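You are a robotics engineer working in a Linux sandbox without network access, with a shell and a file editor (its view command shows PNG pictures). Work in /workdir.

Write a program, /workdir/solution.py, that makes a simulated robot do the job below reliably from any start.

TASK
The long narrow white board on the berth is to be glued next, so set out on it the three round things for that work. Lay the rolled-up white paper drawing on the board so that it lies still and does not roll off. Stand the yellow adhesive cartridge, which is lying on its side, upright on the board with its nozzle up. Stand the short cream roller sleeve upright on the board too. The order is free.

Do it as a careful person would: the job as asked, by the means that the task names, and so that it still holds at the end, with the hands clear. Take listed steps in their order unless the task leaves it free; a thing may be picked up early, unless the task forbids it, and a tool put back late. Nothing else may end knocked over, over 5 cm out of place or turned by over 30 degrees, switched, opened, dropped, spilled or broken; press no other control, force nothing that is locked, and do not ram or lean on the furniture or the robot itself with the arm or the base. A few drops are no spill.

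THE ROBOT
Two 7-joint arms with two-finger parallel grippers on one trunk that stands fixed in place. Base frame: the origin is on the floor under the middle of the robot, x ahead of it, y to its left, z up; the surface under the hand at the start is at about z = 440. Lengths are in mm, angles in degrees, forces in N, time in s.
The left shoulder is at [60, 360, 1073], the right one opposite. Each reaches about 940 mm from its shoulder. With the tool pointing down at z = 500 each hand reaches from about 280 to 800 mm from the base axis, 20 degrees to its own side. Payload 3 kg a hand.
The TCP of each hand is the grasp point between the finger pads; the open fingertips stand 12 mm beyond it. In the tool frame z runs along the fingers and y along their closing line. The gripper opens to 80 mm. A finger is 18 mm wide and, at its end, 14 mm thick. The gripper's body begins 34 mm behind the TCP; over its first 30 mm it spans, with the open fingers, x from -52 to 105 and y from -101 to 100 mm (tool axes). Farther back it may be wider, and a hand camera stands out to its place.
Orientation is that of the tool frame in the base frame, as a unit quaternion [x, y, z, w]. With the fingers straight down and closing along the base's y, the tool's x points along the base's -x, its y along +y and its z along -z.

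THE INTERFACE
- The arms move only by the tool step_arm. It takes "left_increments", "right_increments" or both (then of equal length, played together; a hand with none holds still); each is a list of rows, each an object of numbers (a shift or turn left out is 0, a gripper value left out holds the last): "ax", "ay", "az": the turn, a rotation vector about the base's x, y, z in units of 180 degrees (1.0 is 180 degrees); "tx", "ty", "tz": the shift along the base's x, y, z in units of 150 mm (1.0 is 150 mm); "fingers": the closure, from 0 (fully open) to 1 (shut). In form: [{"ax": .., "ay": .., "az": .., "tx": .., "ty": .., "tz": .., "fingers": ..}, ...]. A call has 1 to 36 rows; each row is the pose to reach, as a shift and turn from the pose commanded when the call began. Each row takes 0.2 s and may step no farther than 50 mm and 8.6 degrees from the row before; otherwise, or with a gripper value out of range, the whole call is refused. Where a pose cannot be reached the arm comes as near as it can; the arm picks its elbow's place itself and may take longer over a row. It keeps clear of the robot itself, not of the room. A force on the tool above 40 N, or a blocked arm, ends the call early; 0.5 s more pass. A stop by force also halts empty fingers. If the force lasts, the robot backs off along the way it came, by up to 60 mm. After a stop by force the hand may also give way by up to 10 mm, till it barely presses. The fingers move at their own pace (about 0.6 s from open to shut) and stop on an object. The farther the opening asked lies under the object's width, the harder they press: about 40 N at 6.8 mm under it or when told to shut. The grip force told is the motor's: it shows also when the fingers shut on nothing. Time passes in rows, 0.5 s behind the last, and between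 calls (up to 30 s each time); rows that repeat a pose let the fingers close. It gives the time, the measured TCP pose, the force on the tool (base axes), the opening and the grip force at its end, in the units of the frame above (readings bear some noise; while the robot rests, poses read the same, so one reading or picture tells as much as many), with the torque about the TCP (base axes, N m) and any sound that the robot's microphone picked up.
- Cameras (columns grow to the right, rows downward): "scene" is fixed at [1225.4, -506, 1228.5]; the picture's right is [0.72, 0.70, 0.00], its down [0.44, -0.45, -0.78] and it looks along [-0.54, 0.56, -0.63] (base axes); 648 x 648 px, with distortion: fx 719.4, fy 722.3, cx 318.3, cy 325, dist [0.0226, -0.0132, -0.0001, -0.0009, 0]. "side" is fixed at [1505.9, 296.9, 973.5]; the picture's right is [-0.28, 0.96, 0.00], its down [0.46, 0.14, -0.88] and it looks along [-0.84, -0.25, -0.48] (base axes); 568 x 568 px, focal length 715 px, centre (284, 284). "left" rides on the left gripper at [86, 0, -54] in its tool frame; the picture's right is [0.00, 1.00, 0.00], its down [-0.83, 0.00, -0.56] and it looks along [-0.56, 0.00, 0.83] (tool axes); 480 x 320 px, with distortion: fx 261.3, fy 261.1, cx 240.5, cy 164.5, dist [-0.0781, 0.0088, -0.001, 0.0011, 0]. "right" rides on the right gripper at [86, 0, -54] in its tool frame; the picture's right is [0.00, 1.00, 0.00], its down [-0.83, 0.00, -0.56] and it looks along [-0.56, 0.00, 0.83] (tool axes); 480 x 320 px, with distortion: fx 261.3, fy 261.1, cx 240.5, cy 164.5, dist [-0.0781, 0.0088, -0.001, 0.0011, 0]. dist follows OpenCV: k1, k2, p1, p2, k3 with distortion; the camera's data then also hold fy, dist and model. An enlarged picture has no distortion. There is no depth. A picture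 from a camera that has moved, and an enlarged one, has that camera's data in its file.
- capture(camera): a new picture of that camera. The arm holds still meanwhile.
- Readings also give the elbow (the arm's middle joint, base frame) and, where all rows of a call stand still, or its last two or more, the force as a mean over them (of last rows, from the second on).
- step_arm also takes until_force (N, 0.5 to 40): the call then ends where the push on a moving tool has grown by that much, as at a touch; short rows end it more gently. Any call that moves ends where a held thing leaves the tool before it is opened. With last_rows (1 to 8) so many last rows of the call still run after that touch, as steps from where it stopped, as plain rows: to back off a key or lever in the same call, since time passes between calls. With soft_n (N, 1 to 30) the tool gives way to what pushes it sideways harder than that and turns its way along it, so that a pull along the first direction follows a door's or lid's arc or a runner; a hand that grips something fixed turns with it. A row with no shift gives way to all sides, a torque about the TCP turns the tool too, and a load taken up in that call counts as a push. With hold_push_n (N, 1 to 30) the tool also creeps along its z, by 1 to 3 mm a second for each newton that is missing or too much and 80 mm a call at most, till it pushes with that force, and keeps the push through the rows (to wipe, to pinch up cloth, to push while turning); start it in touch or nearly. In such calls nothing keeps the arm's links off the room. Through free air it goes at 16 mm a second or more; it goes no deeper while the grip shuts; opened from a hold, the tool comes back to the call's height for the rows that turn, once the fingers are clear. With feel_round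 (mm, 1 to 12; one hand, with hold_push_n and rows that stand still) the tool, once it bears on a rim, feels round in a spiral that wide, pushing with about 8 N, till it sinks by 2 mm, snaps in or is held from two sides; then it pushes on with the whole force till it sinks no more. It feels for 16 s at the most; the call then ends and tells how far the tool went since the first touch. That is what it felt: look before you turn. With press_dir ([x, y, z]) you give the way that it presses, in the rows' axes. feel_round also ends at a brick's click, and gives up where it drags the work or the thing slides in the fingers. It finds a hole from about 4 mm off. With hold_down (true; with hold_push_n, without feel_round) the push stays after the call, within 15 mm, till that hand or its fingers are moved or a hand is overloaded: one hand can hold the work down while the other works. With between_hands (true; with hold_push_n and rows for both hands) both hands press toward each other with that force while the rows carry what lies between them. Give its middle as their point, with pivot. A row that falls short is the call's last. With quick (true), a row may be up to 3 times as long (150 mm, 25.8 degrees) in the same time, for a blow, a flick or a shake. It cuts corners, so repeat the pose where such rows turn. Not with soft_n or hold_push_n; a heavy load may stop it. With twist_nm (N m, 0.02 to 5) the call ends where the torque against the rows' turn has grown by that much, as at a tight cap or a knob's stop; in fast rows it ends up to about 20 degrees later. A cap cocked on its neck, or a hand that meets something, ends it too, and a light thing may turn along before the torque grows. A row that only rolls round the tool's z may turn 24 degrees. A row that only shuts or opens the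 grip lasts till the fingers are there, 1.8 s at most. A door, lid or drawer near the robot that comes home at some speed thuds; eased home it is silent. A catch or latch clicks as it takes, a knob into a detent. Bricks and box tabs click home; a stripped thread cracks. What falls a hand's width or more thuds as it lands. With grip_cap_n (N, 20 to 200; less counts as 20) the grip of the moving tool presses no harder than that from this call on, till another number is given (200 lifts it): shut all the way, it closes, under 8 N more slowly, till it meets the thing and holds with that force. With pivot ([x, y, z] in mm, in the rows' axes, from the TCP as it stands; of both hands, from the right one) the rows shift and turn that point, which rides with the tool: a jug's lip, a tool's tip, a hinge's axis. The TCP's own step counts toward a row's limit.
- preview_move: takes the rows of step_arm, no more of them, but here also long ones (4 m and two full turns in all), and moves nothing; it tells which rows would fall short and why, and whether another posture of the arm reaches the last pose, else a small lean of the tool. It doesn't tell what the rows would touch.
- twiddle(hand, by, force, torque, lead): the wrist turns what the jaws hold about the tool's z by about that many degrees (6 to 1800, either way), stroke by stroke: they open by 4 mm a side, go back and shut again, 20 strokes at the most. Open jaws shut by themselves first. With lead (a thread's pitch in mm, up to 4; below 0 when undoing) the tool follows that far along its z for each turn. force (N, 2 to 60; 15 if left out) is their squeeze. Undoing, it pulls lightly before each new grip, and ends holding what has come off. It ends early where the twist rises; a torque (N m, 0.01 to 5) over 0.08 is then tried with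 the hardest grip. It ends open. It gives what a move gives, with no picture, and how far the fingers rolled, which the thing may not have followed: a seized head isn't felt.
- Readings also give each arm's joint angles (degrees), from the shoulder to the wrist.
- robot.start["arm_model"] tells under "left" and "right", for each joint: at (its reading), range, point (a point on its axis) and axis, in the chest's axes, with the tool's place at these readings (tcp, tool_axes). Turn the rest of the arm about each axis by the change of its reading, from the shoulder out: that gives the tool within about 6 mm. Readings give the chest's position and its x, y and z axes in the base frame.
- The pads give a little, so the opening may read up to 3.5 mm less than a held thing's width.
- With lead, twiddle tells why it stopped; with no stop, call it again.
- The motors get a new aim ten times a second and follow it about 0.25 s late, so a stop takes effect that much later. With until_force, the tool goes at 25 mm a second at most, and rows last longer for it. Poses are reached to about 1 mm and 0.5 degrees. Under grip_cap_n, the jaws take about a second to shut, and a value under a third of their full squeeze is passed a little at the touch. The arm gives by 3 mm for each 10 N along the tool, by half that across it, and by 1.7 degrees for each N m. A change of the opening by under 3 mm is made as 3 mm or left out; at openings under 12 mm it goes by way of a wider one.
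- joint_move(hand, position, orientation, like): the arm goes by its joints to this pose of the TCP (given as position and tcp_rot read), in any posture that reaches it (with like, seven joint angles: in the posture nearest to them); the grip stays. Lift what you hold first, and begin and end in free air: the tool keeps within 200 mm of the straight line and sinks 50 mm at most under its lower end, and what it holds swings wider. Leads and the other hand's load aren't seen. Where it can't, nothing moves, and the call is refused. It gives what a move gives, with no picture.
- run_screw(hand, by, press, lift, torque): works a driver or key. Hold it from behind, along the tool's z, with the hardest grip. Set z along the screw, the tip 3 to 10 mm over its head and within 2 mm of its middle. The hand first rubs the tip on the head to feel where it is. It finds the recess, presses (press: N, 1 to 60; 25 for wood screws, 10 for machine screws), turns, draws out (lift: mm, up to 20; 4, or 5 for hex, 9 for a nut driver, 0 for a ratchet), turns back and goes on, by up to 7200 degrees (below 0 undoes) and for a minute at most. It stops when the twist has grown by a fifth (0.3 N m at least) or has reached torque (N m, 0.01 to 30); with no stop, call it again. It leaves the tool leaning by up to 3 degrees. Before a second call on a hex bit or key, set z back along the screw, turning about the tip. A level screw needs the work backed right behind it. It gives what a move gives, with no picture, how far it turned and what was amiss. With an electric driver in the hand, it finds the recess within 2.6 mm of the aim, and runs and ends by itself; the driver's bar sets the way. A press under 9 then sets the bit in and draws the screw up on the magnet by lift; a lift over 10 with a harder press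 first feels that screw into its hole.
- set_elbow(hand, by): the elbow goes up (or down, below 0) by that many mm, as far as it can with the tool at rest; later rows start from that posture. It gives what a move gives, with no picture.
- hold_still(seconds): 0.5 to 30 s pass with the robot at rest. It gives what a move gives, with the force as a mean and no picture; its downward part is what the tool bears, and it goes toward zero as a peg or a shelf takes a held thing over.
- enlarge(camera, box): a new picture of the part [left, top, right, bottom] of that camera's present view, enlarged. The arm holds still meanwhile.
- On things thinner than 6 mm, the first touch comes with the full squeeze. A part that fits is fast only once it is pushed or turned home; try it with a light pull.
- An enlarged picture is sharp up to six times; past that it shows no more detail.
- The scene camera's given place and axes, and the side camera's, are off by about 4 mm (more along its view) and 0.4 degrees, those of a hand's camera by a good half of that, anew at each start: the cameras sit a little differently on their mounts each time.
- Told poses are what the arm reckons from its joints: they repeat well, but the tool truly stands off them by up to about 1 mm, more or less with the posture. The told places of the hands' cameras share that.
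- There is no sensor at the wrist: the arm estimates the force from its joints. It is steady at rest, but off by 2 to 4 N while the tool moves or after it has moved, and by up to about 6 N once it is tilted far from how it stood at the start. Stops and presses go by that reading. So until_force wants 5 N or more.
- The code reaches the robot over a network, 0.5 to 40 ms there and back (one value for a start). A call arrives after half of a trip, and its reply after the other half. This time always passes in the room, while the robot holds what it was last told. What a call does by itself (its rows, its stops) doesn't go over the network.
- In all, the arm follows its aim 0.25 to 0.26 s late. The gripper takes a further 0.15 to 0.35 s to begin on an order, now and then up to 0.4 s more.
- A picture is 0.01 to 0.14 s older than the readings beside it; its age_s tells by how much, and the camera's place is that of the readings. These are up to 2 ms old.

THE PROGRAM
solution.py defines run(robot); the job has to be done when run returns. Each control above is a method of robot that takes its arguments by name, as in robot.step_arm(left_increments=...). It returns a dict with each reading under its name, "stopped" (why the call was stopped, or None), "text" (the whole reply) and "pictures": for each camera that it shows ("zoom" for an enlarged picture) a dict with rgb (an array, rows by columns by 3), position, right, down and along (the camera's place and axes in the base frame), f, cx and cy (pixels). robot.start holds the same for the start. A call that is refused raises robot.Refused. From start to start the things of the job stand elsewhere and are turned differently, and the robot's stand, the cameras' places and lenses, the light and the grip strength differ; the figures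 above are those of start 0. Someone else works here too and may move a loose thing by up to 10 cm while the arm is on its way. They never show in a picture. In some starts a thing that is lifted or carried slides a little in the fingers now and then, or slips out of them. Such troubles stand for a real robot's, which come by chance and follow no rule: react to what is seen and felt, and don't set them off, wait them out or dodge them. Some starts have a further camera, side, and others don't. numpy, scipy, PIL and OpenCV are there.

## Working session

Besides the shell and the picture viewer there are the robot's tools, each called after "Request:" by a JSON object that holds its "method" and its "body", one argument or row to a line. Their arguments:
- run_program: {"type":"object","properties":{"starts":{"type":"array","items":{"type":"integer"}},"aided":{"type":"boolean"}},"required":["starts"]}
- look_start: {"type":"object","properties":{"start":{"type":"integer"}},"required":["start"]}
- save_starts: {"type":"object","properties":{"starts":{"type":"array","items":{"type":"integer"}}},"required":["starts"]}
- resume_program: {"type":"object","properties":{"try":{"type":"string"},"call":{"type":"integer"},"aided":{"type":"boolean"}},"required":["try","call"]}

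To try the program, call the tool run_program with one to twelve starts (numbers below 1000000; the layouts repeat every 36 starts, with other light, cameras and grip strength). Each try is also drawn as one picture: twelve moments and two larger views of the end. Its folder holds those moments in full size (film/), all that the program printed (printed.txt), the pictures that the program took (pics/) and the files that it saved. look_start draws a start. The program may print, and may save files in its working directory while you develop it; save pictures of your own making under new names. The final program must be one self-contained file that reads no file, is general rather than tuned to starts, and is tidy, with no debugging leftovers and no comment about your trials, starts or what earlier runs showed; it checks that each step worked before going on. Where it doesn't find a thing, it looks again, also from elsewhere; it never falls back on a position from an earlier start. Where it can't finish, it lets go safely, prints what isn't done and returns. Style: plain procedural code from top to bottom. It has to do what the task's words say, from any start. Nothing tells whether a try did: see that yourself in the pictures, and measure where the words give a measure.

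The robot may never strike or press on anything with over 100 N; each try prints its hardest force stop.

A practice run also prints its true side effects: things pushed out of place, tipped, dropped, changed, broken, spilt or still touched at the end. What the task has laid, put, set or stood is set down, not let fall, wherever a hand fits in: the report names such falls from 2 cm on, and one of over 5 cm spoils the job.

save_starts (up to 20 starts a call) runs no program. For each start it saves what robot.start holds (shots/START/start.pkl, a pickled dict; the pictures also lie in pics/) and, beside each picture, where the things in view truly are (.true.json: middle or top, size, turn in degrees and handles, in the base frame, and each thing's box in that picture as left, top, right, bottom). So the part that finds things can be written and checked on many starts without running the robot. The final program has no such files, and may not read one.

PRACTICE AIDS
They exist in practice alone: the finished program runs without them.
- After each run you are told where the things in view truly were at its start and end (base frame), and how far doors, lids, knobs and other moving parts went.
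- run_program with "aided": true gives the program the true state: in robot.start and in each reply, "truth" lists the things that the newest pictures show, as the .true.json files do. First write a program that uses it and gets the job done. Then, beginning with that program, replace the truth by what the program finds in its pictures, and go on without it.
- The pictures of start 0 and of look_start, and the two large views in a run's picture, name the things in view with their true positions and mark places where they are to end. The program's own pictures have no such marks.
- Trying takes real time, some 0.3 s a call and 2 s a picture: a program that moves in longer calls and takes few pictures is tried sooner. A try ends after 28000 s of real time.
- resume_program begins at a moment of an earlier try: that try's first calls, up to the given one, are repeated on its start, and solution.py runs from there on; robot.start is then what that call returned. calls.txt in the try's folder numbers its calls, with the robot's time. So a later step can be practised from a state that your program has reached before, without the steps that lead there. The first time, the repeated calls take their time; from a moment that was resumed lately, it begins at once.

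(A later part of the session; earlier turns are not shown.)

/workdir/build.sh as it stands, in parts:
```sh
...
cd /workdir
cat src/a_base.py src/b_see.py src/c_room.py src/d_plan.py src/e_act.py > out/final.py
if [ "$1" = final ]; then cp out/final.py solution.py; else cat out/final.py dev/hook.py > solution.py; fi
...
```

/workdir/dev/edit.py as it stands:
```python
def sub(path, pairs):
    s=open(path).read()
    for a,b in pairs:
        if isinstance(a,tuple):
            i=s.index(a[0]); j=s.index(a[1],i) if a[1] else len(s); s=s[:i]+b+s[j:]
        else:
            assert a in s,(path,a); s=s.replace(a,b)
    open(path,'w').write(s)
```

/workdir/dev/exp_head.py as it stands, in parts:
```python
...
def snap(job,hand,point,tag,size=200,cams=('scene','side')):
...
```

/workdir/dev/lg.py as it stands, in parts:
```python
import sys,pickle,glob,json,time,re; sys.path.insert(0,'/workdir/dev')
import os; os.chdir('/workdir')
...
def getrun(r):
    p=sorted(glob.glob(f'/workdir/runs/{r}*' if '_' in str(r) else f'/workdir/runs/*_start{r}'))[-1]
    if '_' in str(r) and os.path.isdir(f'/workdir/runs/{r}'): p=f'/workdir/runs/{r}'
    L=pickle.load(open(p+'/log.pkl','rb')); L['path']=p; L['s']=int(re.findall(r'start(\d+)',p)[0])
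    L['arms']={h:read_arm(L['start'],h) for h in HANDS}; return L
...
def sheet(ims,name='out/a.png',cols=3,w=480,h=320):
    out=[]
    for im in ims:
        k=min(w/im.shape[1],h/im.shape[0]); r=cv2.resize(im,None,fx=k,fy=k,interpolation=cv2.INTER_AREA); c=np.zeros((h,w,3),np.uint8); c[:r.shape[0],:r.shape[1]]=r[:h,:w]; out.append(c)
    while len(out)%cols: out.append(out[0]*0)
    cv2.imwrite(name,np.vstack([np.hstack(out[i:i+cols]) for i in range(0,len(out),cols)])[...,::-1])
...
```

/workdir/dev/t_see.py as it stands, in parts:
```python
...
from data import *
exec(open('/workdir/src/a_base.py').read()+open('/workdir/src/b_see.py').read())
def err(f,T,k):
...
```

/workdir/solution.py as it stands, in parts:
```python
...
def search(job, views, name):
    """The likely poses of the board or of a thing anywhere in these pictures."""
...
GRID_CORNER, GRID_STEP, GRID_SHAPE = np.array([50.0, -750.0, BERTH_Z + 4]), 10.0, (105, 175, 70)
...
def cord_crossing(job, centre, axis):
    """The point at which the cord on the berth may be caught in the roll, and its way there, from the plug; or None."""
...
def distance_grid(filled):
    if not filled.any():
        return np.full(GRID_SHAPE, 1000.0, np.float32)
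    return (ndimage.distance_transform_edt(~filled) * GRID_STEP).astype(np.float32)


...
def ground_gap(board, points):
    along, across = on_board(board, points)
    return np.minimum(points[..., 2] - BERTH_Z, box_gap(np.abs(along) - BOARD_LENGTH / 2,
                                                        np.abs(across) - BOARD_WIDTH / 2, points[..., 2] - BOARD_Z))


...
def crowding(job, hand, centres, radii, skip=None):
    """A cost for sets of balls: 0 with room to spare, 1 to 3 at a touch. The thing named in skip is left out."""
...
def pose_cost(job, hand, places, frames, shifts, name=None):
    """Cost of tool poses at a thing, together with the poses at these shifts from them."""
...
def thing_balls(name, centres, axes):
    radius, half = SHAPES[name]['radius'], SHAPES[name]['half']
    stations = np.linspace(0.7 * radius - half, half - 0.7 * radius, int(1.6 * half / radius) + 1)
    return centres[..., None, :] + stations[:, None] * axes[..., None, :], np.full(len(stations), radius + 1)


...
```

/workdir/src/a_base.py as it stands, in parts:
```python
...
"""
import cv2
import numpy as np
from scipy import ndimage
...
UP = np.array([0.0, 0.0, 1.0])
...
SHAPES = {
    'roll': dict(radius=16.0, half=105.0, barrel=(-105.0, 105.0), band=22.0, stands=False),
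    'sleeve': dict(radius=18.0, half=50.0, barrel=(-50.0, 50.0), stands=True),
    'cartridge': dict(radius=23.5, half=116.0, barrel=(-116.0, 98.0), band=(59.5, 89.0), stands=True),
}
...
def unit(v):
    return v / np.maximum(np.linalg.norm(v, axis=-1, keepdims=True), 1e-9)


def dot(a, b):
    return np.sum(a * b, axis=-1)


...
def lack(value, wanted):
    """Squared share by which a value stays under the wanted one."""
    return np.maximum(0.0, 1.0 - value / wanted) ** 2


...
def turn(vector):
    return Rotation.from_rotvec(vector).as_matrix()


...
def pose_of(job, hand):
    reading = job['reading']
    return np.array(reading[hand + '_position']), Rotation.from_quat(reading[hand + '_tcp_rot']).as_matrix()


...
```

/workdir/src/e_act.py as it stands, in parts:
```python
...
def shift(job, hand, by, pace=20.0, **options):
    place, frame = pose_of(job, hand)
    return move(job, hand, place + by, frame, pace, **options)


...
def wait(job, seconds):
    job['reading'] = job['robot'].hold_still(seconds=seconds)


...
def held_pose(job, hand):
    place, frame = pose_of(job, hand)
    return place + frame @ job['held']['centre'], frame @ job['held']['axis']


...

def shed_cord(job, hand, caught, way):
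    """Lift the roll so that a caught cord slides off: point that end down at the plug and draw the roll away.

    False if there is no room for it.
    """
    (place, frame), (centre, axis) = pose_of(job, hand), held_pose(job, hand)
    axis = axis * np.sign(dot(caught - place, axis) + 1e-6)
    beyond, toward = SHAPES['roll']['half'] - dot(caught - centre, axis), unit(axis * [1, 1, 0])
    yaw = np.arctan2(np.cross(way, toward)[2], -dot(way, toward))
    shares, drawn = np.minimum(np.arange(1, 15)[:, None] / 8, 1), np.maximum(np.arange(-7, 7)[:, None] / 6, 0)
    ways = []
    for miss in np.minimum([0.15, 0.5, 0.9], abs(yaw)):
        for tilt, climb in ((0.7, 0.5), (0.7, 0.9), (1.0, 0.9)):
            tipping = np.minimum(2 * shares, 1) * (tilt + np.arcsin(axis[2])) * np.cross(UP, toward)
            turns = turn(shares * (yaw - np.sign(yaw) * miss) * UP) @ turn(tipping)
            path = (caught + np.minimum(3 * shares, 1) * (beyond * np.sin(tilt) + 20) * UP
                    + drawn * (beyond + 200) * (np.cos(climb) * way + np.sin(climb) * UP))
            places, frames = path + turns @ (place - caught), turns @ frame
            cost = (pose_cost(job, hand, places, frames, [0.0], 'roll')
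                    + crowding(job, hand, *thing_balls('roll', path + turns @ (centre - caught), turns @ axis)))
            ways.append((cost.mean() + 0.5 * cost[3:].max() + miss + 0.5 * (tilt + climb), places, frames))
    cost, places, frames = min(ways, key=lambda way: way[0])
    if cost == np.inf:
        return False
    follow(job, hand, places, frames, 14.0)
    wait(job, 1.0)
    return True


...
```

View /workdir/out/a.png

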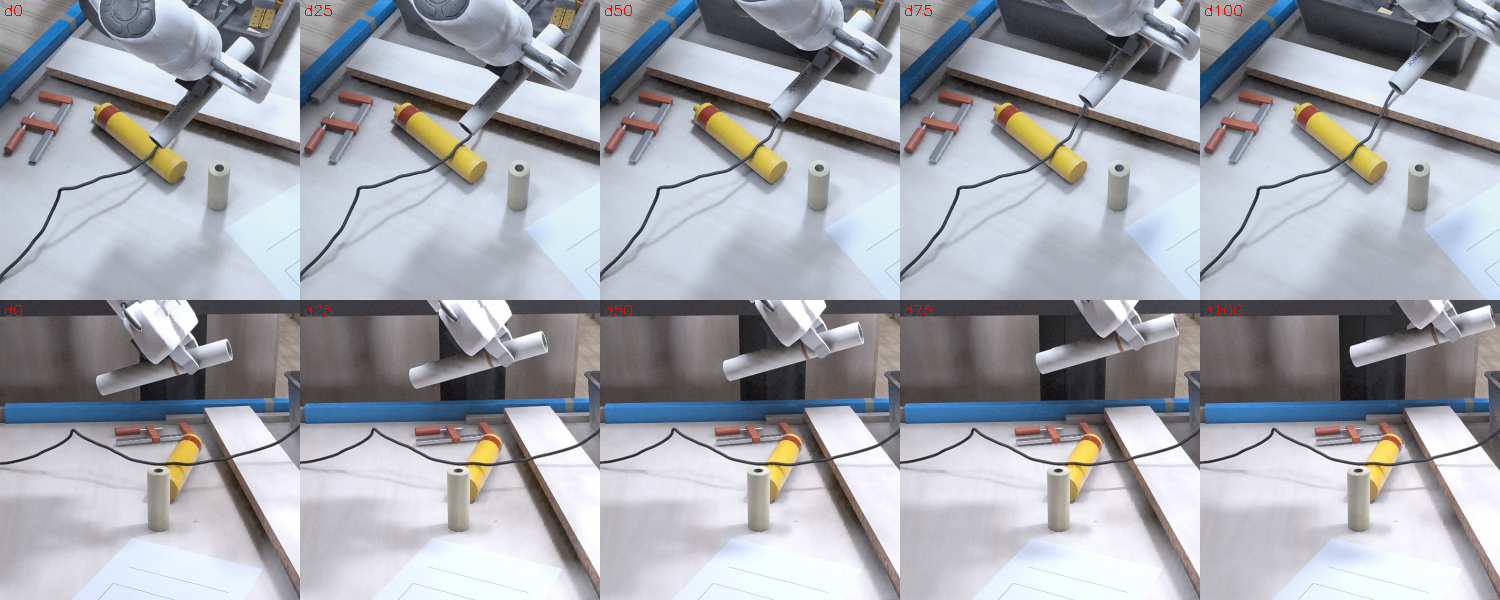

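```bash
cd /workdir && python3 - <<'EOF'
import sys; sys.path.insert(0,'/workdir/dev')
from edit import sub
sub('src/e_act.py',[
(('def shed_cord(job, hand, caught, way):','    cost, places, frames = min(ways'),
'''def shed_cord(job, hand, caught, way):
    """Strip a caught cord off the roll: point that end down at the plug and draw the roll away till the cord is taut.

    The way is low and veers outward, so that the cord drops about where it lay. False if there is no room for it.
    """
    (place, frame), (centre, axis) = pose_of(job, hand), held_pose(job, hand)
    axis = axis * np.sign(dot(caught - place, axis) + 1e-6)
    beyond, toward = SHAPES['roll']['half'] - dot(caught - centre, axis), unit(axis * [1, 1, 0])
    yaw = np.arctan2(np.cross(way, toward)[2], -dot(way, toward))
    shares, drawn = np.minimum(np.arange(1, 15)[:, None] / 8, 1), np.maximum(np.arange(-7, 7)[:, None] / 6, 0)
    ways = []
    for miss, tilt, veer, climb in itertools.product(np.minimum([0.15, 0.5, 0.9], abs(yaw)), (0.5, 0.75),
                                                     (0.0, 0.15, 0.3), (0.1, 0.3, 0.6, 0.9)):
        tipping = np.minimum(2 * shares, 1) * (tilt + np.arcsin(axis[2])) * np.cross(UP, toward)
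        turns = turn(shares * (yaw - np.sign(yaw) * miss) * UP) @ turn(tipping)
        drawing = np.cos(climb) * unit(way + veer * job['board']['axis']) + np.sin(climb) * UP
        path = caught + np.minimum(3 * shares, 1) * (beyond * np.sin(tilt) + 20) * UP + drawn * (beyond + 190) * drawing
        places, frames = path + turns @ (place - caught), turns @ frame
        balls, radii = thing_balls('roll', path + turns @ (centre - caught), turns @ axis)
        cost = (pose_cost(job, hand, places, frames, [0.0], 'roll') + crowding(job, hand, balls, radii)
                + 3 * lack((ground_gap(job['board'], balls) - radii).min(axis=1), 20) * (drawn[:, 0] > 0))
        ways.append((cost.mean() + 0.5 * cost[3:].max() + miss + 0.3 * tilt + climb - veer, places, frames))
''')])
sub('src/a_base.py',[('import cv2\n','import itertools\n\nimport cv2\n')])
EOF
cat > dev/mkshed.py <<'EOF'
import sys; sys.path.insert(0,'/workdir/dev')
import lg,base64,zlib
from lg import *
S=[]
for r in sys.argv[1:]:
    L=getrun(r); e=[e for e in L['events'] if e['kind']=='stock'][-1]
    loc=[x for x in L['events'] if x['kind']=='locate' and x['name']=='roll' and len(x['views'])==1][1]
    lines=open(L['path']+'/printed.txt').read().split('\n'); k=[i for i,l in enumerate(lines) if re.search(r'send . 3 .* w (29|30|31)\.',l)][0]
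    t=int(re.findall(r'^\[(\d+)',lines[k])[0]); hand={'r':'right','l':'left'}[lines[k].split('send ')[1][0]]
    call=[l.split()[0] for l in open(L['path']+'/calls.txt') if 'step_arm' in l and abs(float(l.split()[1])-t)<0.6][-1]
    p=eval(re.findall(r'\[-?\d+, -?\d+, -?\d+\]',lines[k])[0]); print(r,call,hand,p)
    S.append(dict(p=p,hand=hand,arms=L['arms'],board=e['board'],cord=e['cord'],things=loc['things']))
src=''.join(open(f).read() for f in sorted(glob.glob('src/*.py')))+open('dev/exp_head.py').read()
src+=f'''
import pickle,base64,zlib
_S=pickle.loads(zlib.decompress(base64.b64decode({base64.b64encode(zlib.compress(pickle.dumps(S)))!r})))
def run(robot):
    job=dict(robot=robot,reading=robot.start); s=min(_S,key=lambda s:np.linalg.norm(pose_of(job,s['hand'])[0]-s['p'])); job.update(s); h=s['hand']
    cells = np.round((job['cord'] - GRID_CORNER) / GRID_STEP).astype(int); filled = np.zeros(GRID_SHAPE, bool)
    job['clutter grid']=distance_grid(filled); filled[tuple(cells[((cells >= 0) & (cells < GRID_SHAPE)).all(axis=1)].T)] = True; job['cord grid'] = distance_grid(filled)
    roll=job['things'].pop('roll'); job['things'].pop('sleeve'); p,F=pose_of(job,h); job['held']=dict(name='roll',centre=(roll['centre']-p)@F,axis=roll['axis']@F)
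    cr=cord_crossing(job,*held_pose(job,h)); print(np.round(cr,2)); c=job['cord'][97]+[0,-30,40]
    snap(job,h,c,'before',300,('scene',)); print(shed_cord(job,h,*cr)); snap(job,h,c,'shed',300,('scene',))
    shift(job,h,np.array([0,-100,150.])); wait(job,1); snap(job,h,c,'up',300,('scene',))
    print(' '*3000)
'''
open('solution.py','w').write(src)
EOF
python3 dev/mkshed.py 025_start128 025_start159 025_start137 025_start125 025_start126 025_start144 022_start108 022_start112 022_start116 022_start131 022_start123
```

```text
025_start128 20 right [464, -245, 464]
025_start159 19 right [536, -235, 462]
025_start137 19 right [476, -253, 466]
025_start125 20 right [476, -154, 460]
025_start126 20 right [500, -312, 464]
025_start144 21 left [449, -155, 462]
022_start108 20 right [477, -175, 462]
022_start112 20 right [384, -383, 464]
022_start116 20 right [470, -377, 466]
022_start131 21 right [425, -282, 464]
022_start123 19 right [533, -238, 468]
```

Request:
{"method": "resume_program", "body": {
  "try": "025_start128",
  "call": 20
}}

```text
start 128: the program ran to its end; ended at 81 s after 9 calls; force stops 0; side effects: plan joinery is still touched; picture: runs/027_start128/film.png
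truly, at the start (base frame, mm): roller sleeve middle [684.0, -74.0, 490.0], turned -109.0 degrees; lining board middle [650.0, 136.0, 473.0], turned -86.0 degrees; rolled joinery drawing middle [511.0, -267.0, 467.0], turned 155.0 degrees; bonding adhesive cartridge middle [488.0, -30.0, 463.0], turned -108.0 degrees; work light cord middle [578.0, 30.0, 798.0]; lining board middle [670.0, 148.0, 451.0], turned -87.0 degrees; oak wedge middle [560.0, 340.0, 454.0], turned -103.0 degrees; small clamp middle [298.0, -64.0, 449.0], turned -80.0 degrees; parts crate middle [430.0, 395.0, 502.0], turned -87.0 degrees; brass hinge middle [560.0, 455.0, 447.0], turned -79.0 degrees; oak wedge middle [390.0, 340.0, 454.0], turned -99.0 degrees; door catch middle [475.0, 455.0, 455.0], turned -99.0 degrees; bronze union middle [590.0, 505.0, 469.0], turned -90.0 degrees; work light plug middle [350.0, -500.0, 482.0], turned 0.0 degrees; deck cleat middle [390.0, 455.0, 460.0], turned -87.0 degrees
truly, at the end (base frame, mm): roller sleeve middle [694.0, -60.0, 490.0], turned -146.0 degrees; lining board middle [650.0, 136.0, 473.0], turned -86.0 degrees; rolled joinery drawing middle [706.0, -160.0, 733.0], turned 74.0 degrees; bonding adhesive cartridge middle [488.0, -30.0, 464.0], turned -108.0 degrees; work light cord middle [554.0, 59.0, 796.0]; drawing sheet middle [900.0, -90.0, 440.0], its own corners [[818.0, 72.0, 440.0], [720.0, -113.0, 440.0], [982.0, -252.0, 440.0], [1080.0, -67.0, 440.0]], 100% lying open; lining board middle [670.0, 148.0, 451.0], turned -87.0 degrees
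```

Request:
{"method": "resume_program", "body": {
  "try": "025_start159",
  "call": 19
}}

```text
start 159: the program ran to its end; ended at 77 s after 9 calls; force stops 0; side effects: plan joinery is still touched; picture: runs/028_start159/film.png
truly, at the start (base frame, mm): roller sleeve middle [744.0, -185.0, 490.0], turned -97.0 degrees; lining board middle [700.0, 86.0, 473.0], turned -86.0 degrees; rolled joinery drawing middle [568.0, -248.0, 467.0], turned 174.0 degrees; bonding adhesive cartridge middle [538.0, -80.0, 463.0], turned -108.0 degrees; oak wedge middle [610.0, 290.0, 454.0], turned -103.0 degrees; brass tee middle [533.0, 289.0, 459.0], turned -95.0 degrees; work light cord middle [620.0, -32.0, 797.0]; lining board middle [720.0, 98.0, 451.0], turned -88.0 degrees; parts crate middle [480.0, 345.0, 502.0], turned -87.0 degrees; brass hinge middle [610.0, 405.0, 447.0], turned -79.0 degrees; oak wedge middle [440.0, 290.0, 454.0], turned -99.0 degrees; door catch middle [525.0, 405.0, 455.0], turned -99.0 degrees; bronze union middle [640.0, 455.0, 469.0], turned -90.0 degrees; deck cleat middle [440.0, 405.0, 460.0], turned -87.0 degrees; small clamp middle [348.0, -114.0, 449.0], turned -80.0 degrees; work light plug middle [400.0, -550.0, 482.0], turned 0.0 degrees
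truly, at the end (base frame, mm): roller sleeve middle [744.0, -175.0, 490.0], turned -135.0 degrees; lining board middle [700.0, 86.0, 473.0], turned -86.0 degrees; rolled joinery drawing middle [778.0, -143.0, 791.0], turned 78.0 degrees; bonding adhesive cartridge middle [538.0, -80.0, 464.0], turned -108.0 degrees; work light cord middle [606.0, -1.0, 795.0]; drawing sheet middle [950.0, -140.0, 440.0], its own corners [[868.0, 22.0, 440.0], [770.0, -163.0, 440.0], [1032.0, -303.0, 440.0], [1130.0, -117.0, 440.0]], 100% lying open; lining board middle [720.0, 98.0, 451.0], turned -88.0 degrees
```

Request:
{"method": "resume_program", "body": {
  "try": "025_start126",
  "call": 20
}}

```text
start 126: the program ran to its end; ended at 73 s after 9 calls; force stops 0; side effects: plan joinery is still touched; picture: runs/029_start126/film.png
truly, at the start (base frame, mm): roller sleeve middle [731.0, -47.0, 490.0], turned 75.0 degrees; lining board middle [700.0, 136.0, 473.0], turned -86.0 degrees; rolled joinery drawing middle [515.0, -351.0, 466.0], turned -77.0 degrees; bonding adhesive cartridge middle [538.0, -30.0, 463.0], turned -108.0 degrees; work light cord middle [618.0, 36.0, 797.0]; lining board middle [720.0, 148.0, 451.0], turned -88.0 degrees; oak wedge middle [610.0, 340.0, 454.0], turned -103.0 degrees; brass tee middle [533.0, 339.0, 459.0], turned -95.0 degrees; parts crate middle [480.0, 395.0, 502.0], turned -87.0 degrees; brass hinge middle [610.0, 455.0, 447.0], turned -79.0 degrees; bronze union middle [640.0, 505.0, 469.0], turned -90.0 degrees; deck cleat middle [440.0, 455.0, 460.0], turned -87.0 degrees; work light plug middle [400.0, -500.0, 482.0], turned 0.0 degrees; small clamp middle [348.0, -64.0, 449.0], turned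 -80.0 degrees
truly, at the end (base frame, mm): roller sleeve middle [741.0, -35.0, 490.0], turned 50.0 degrees; lining board middle [700.0, 136.0, 473.0], turned -86.0 degrees; rolled joinery drawing middle [683.0, -294.0, 724.0], turned -108.0 degrees; bonding adhesive cartridge middle [538.0, -30.0, 463.0], turned -108.0 degrees; work light cord middle [616.0, 43.0, 798.0]; drawing sheet middle [950.0, -90.0, 440.0], its own corners [[868.0, 72.0, 440.0], [770.0, -113.0, 440.0], [1032.0, -253.0, 440.0], [1130.0, -67.0, 440.0]], 100% lying open; dust cloth middle [800.0, -551.0, 441.0], its own corners [[666.0, -347.0, 441.0], [628.0, -708.0, 441.0], [926.0, -748.0, 441.0], [963.0, -387.0, 442.0]], 100% lying open
```

Request:
{"method": "resume_program", "body": {
  "try": "022_start108",
  "call": 20
}}

```text
start 108: the program ran to its end; ended at 82 s after 9 calls; force stops 0; side effects: plan joinery is still touched; picture: runs/030_start108/film.png
truly, at the start (base frame, mm): roller sleeve middle [666.0, -151.0, 490.0], turned 59.0 degrees; lining board middle [650.0, 186.0, 473.0], turned -86.0 degrees; rolled joinery drawing middle [505.0, -196.0, 466.0], turned 146.0 degrees; bonding adhesive cartridge middle [488.0, 20.0, 463.0], turned -108.0 degrees; work light cord middle [586.0, 75.0, 799.0]; lining board middle [670.0, 198.0, 451.0], turned -87.0 degrees; oak wedge middle [560.0, 390.0, 454.0], turned -103.0 degrees; brass tee middle [483.0, 389.0, 459.0], turned -95.0 degrees; parts crate middle [430.0, 445.0, 502.0], turned -87.0 degrees; brass hinge middle [560.0, 505.0, 447.0], turned -79.0 degrees; oak wedge middle [390.0, 390.0, 454.0], turned -99.0 degrees; bronze union middle [590.0, 555.0, 469.0], turned -90.0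 degrees; door catch middle [475.0, 505.0, 455.0], turned -99.0 degrees; work light plug middle [350.0, -450.0, 482.0], turned 0.0 degrees; small clamp middle [298.0, -14.0, 449.0], turned -80.0 degrees
truly, at the end (base frame, mm): roller sleeve middle [690.0, -141.0, 490.0], turned 16.0 degrees; lining board middle [650.0, 186.0, 473.0], turned -86.0 degrees; rolled joinery drawing middle [717.0, -128.0, 740.0], turned 71.0 degrees; bonding adhesive cartridge middle [488.0, 20.0, 464.0], turned -108.0 degrees; work light cord middle [553.0, 103.0, 795.0]; drawing sheet middle [900.0, -40.0, 440.0], its own corners [[818.0, 122.0, 440.0], [720.0, -63.0, 440.0], [982.0, -202.0, 440.0], [1080.0, -17.0, 440.0]], 100% lying open; lining board middle [670.0, 198.0, 451.0], turned -87.0 degrees
```

```bash
cd /workdir && cat > dev/sheets.py <<'EOF'
import sys,cv2,glob,numpy as np
ims=[]
for n in sys.argv[1:]:
    d=glob.glob(f'/workdir/runs/{n}_*')[0]; print(d[14:],[l for l in open(d+'/printed.txt').read().split('\n') if l.strip()][-4:])
    ims.append(cv2.resize(cv2.imread(d+'/sheet.png'),None,fx=0.85,fy=0.85,interpolation=cv2.INTER_AREA))
if len(ims)%2: ims.append(ims[0]*0)
cv2.imwrite('/workdir/out/a.png',np.vstack([np.hstack(ims[i:i+2]) for i in range(0,len(ims),2)]))
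EOF
python3 dev/sheets.py 027 028 029 030
```

```text
027_start128 ['before [ 463. -245.  464.] w 30.5 g 17.0 F [0.2, 0.2, 0.5] ', 'True', 'shed [720. -14. 587.] w 30.8 g 17.2 F [0.9, -0.4, 1.0] ', 'up [ 719. -114.  736.] w 30.8 g 17.5 F [1.7, -0.7, 1.4] ']
028_start159 ['before [ 536. -235.  462.] w 30.4 g 19.5 F [0.2, 0.4, 0.9] ', 'True', 'shed [786.  -3. 653.] w 30.8 g 21.2 F [-1.0, -1.7, -0.8] ', 'up [ 787. -103.  803.] w 30.8 g 21.1 F [-0.4, -0.8, 1.0] ']
029_start126 ['before [ 500. -312.  464.] w 30.4 g 17.2 F [0.4, 1.5, -0.2] ', 'True', 'shed [ 697. -152.  586.] w 30.4 g 16.9 F [-0.1, 0.0, -0.2] ', 'up [ 697. -252.  736.] w 30.4 g 17.0 F [-0.6, 2.1, -0.4] ']
030_start108 ['before [ 477. -175.  462.] w 30.4 g 17.0 F [1.2, 1.1, 0.2] ', 'True', 'shed [730.   9. 601.] w 30.7 g 17.6 F [2.0, -4.0, -2.5] ', 'up [730. -91. 750.] w 30.7 g 17.3 F [1.7, -3.0, -3.7] ']
```

View /workdir/out/a.png

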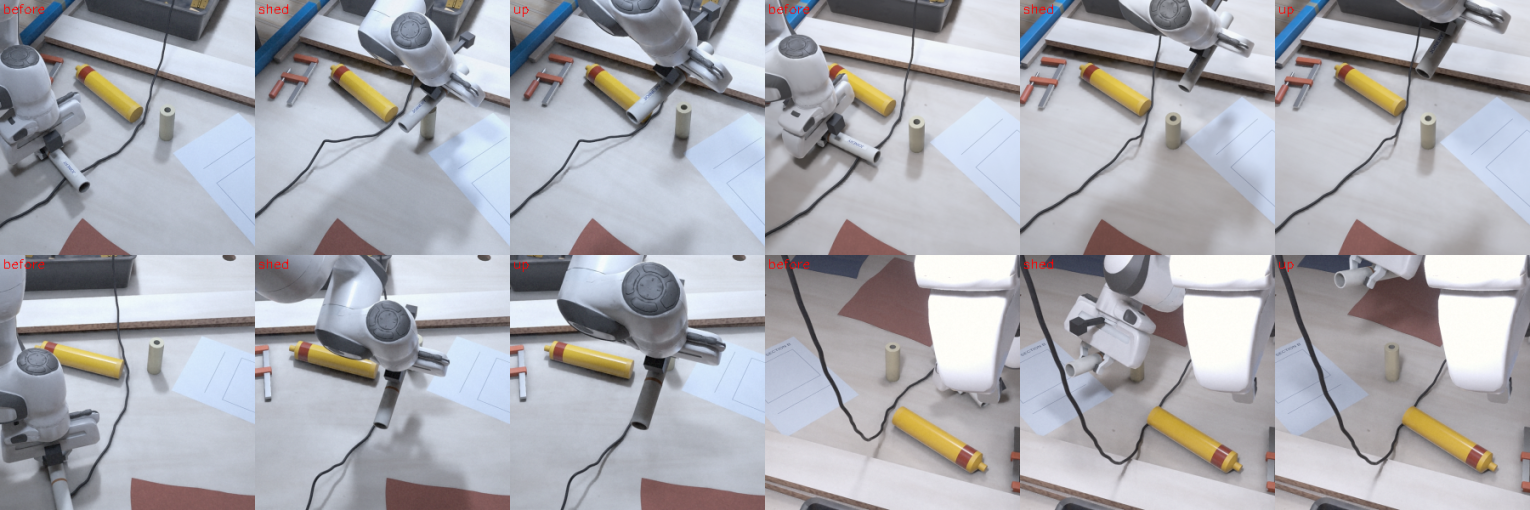

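```bash
cd /workdir && ls && ls src dev && wc -l src/* && cat src/a_base.py
```

```text
__pycache__
build.sh
dev
out
pics
runs
shots
solution.py
src
start0
dev:
base_exp.py
cam.py
data.py
draw.py
edit.py
exp1.py
exp2.py
exp3.py
exp4.py
exp5.py
exp6.py
exp_head.py
film.py
holdset.py
hook.py
kin_test.py
lg.py
mkresume.py
mkshed.py
mock.py
mockall.sh
mode_survey.py
pl.sh
sheets.py
summ.py
t_board.py
t_break.py
t_c1.py
t_c17.py
t_c2.py
t_c3.py
t_c4.py
t_caps.py
t_caps2.py
t_caps3.py
t_cart.py
t_caught.py
t_clue.py
t_col.py
t_cord.py
t_cord2.py
t_cr2.py
t_crop.py
t_hold.py
t_hold2.py
t_lay.py
t_line.py
t_nud.py
t_pros.py
t_r9.py
t_rail.py
t_room.py
t_see.py
t_skew.py
t_survey.py
t_wall.py

src:
a_base.py
b_see.py
c_room.py
d_plan.py
e_act.py
  162 src/a_base.py
  390 src/b_see.py
  182 src/c_room.py
  281 src/d_plan.py
  478 src/e_act.py
 1493 total
"""Set out the paper roll, the roller sleeve and the adhesive cartridge on the white board.

The board, the things and what is in the way are found by fitting their shapes to the
pictures. Each pick and place is planned with a model of the arms, and each thing is set
down by touch and looked at afterwards. Lengths are in mm, angles in radians unless named.
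"""
import itertools

import cv2
import numpy as np
from scipy import ndimage
from scipy.spatial.transform import Rotation

HANDS = ('right', 'left')
UP = np.array([0.0, 0.0, 1.0])
BERTH_Z, RAIL_HEIGHT = 440.0, 60.0
BOARD_LENGTH, BOARD_WIDTH, BOARD_THICKNESS = 840.0, 105.0, 22.0
BOARD_Z = BERTH_Z + 2 * BOARD_THICKNESS          # the board lies on a second one

# The things as cylinders, in the order of work: the lowest first, the tallest last.
# The cartridge's axis points to its nozzle, the roll's to the side of its rubber band.
SHAPES = {
    'roll': dict(radius=16.0, half=105.0, barrel=(-105.0, 105.0), band=22.0, stands=False),
    'sleeve': dict(radius=18.0, half=50.0, barrel=(-50.0, 50.0), stands=True),
    'cartridge': dict(radius=23.5, half=116.0, barrel=(-116.0, 98.0), band=(59.5, 89.0), stands=True),
}
SQUEEZE = dict(roll=20, sleeve=20, cartridge=40)                           # N
HELD_WIDTH = dict(roll=(25, 36), sleeve=(12, 39), cartridge=(41, 52))      # the sleeve is foam and flattens
HOLD_DOUBT = dict(roll=16.0, sleeve=22.0, cartridge=12.0)                  # how far off a held thing may hang


# ---------------------------------------------------------------- small helpers

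def unit(v):
    return v / np.maximum(np.linalg.norm(v, axis=-1, keepdims=True), 1e-9)


def dot(a, b):
    return np.sum(a * b, axis=-1)


def ramp(x, zero, one):
    return np.clip((x - zero) / (one - zero), 0.0, 1.0)


def lack(value, wanted):
    """Squared share by which a value stays under the wanted one."""
    return np.maximum(0.0, 1.0 - value / wanted) ** 2


def direction(yaw, pitch=0.0):
    yaw, pitch = np.broadcast_arrays(yaw, pitch)
    return np.stack([np.cos(yaw) * np.cos(pitch), np.sin(yaw) * np.cos(pitch), np.sin(pitch)], axis=-1)


def turn(vector):
    return Rotation.from_rotvec(vector).as_matrix()


def turn_between(start, end):
    return Rotation.from_matrix(end @ np.swapaxes(start, -1, -2)).as_rotvec()


def tool_frame(yaw_deg, lean_deg):
    """The tool pointing down, leaned toward its camera's side and then turned about the vertical."""
    return Rotation.from_euler('ZY', [yaw_deg, lean_deg], degrees=True).as_matrix() @ np.diag([-1.0, 1.0, -1.0])


def minimise(cost, guess, spread, rounds=8, count=120):
    """Cross-entropy search; cost takes many parameter rows at once."""
    random = np.random.default_rng(0)
    best = mean = np.array(guess, float)
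    spread = np.array(spread, float)
    for _ in range(rounds):
        trials = np.vstack([best, mean, mean + spread * random.standard_normal((count, len(mean)))])
        values = cost(trials)
        elite = trials[np.argsort(values)[:count // 8]]
        best, mean, spread = elite[0], elite.mean(axis=0), 0.3 * spread + 0.8 * elite.std(axis=0)
    return best, values.min()


# ---------------------------------------------------------------- model of the arms

# Balls (x, y, z, radius in the tool frame) that cover the gripper, its camera and the flange.
PALM_BALLS = np.array(
    [(x, y, -46, 12) for x in (-15, 15) for y in (-90, -60, -30, 0, 30, 60, 90)]
    + [(0, y, -75, 32) for y in (-70, -25, 25, 70)]
    + [(-36, 0, -52, 17), (86, 0, -54, 20), (55, 0, -82, 12), (-5, -50, -122, 35), (-5, 50, -122, 35),
       (0, 0, -128, 48), (0, 0, -170, 48), (0, 0, -215, 52)], float)


def finger_balls(opening):
    return np.array([(x, side * (opening / 2 + y), z, radius) for side in (-1, 1)
                     for x, y, z, radius in ((-3, 7, 5, 7), (3, 7, 5, 7), (0, 10, -11, 10), (0, 13, -26, 13))], float)


def read_arm(start, hand):
    model = start['arm_model'][hand]
    origin, axes = np.array(start['chest position']), np.array(start['chest axes'])
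    return dict(hand=hand, at=np.radians(model['at']), range=np.radians(model['range']),
                point=origin + np.array(model['point']) @ axes, axis=unit(np.array(model['axis']) @ axes),
                tcp=origin + np.array(model['tcp']) @ axes,
                tool=Rotation.from_matrix((np.array(model['tool_axes']) @ axes).T).as_matrix())


def forward(arm, joints):
    """Tool places, tool frames, joint points and joint axes for rows of joint angles."""
    frame, shift = np.eye(3)[None], np.zeros((len(joints), 3))
    points, axes = np.empty((2, len(joints), 7, 3))
    for i in range(7):
        points[:, i], axes[:, i] = frame @ arm['point'][i] + shift, frame @ arm['axis'][i]
        cross = np.cross(np.eye(3), arm['axis'][i])
        angle = (joints[:, i] - arm['at'][i])[:, None, None]
        frame = frame @ (np.eye(3) + np.sin(angle) * cross + (1 - np.cos(angle)) * (cross @ cross))
        shift = points[:, i] - frame @ arm['point'][i]
    return frame @ arm['tcp'] + shift, frame @ arm['tool'], points, axes


def joint_step(arm, joints, place, frame, wish=0.0):
    """The least joint motion toward the poses, as the robot makes it, plus what it can of a wished one."""
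    tcp, tool, points, axes = forward(arm, joints)
    slopes = np.concatenate([np.cross(axes, tcp[:, None] - points) / 300, axes], axis=2)
    error = np.concatenate([(place - tcp) / 300, turn_between(tool, frame)], axis=1)
    size = np.linalg.norm(error, axis=1, keepdims=True)
    wish = wish + np.zeros_like(joints)
    rest = error / np.maximum(1.0, size / 0.4) - np.einsum('nji,nj->ni', slopes, wish)
    square = np.swapaxes(slopes, 1, 2) @ slopes + (1e-4 + 0.05 * size[:, :, None] ** 2) * np.eye(6)
    return joints + wish + (slopes @ np.linalg.solve(square, rest[:, :, None]))[:, :, 0], 300 * size[:, 0]


def arm_balls(arm, joints):
    """Balls that cover wrist and forearm, for rows of joint angles."""
    _, _, points, axes = forward(arm, joints)
    elbow, wrist = points[:, 3], points[:, 5]
    centres = [wrist + 30 * axes[:, 5], wrist - 30 * axes[:, 5]]
    centres += [wrist + share * (elbow - wrist) for share in (0.2, 0.4, 0.6, 0.8, 1.0)]
    return np.stack(centres, axis=1), np.array([58.0, 58.0, 72.0, 66.0, 66.0, 66.0, 75.0])


def place_balls(balls, place, frame):
    return place[..., None, :] + balls[:, :3] @ np.swapaxes(frame, -1, -2)


def pose_of(job, hand):
    reading = job['reading']
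    return np.array(reading[hand + '_position']), Rotation.from_quat(reading[hand + '_tcp_rot']).as_matrix()


def joints_of(job, hand):
    return np.radians(job['reading'][hand + '_joint angles'])


def opening_of(job, hand):
    return job['reading'][hand + '_gripper_width']


def whole_arm_balls(job, hand):
    balls = np.vstack([PALM_BALLS, finger_balls(opening_of(job, hand))])
    centres, radii = arm_balls(job['arms'][hand], joints_of(job, hand)[None])
    return np.vstack([place_balls(balls, *pose_of(job, hand)), centres[0]]), np.r_[balls[:, 3], radii]
```

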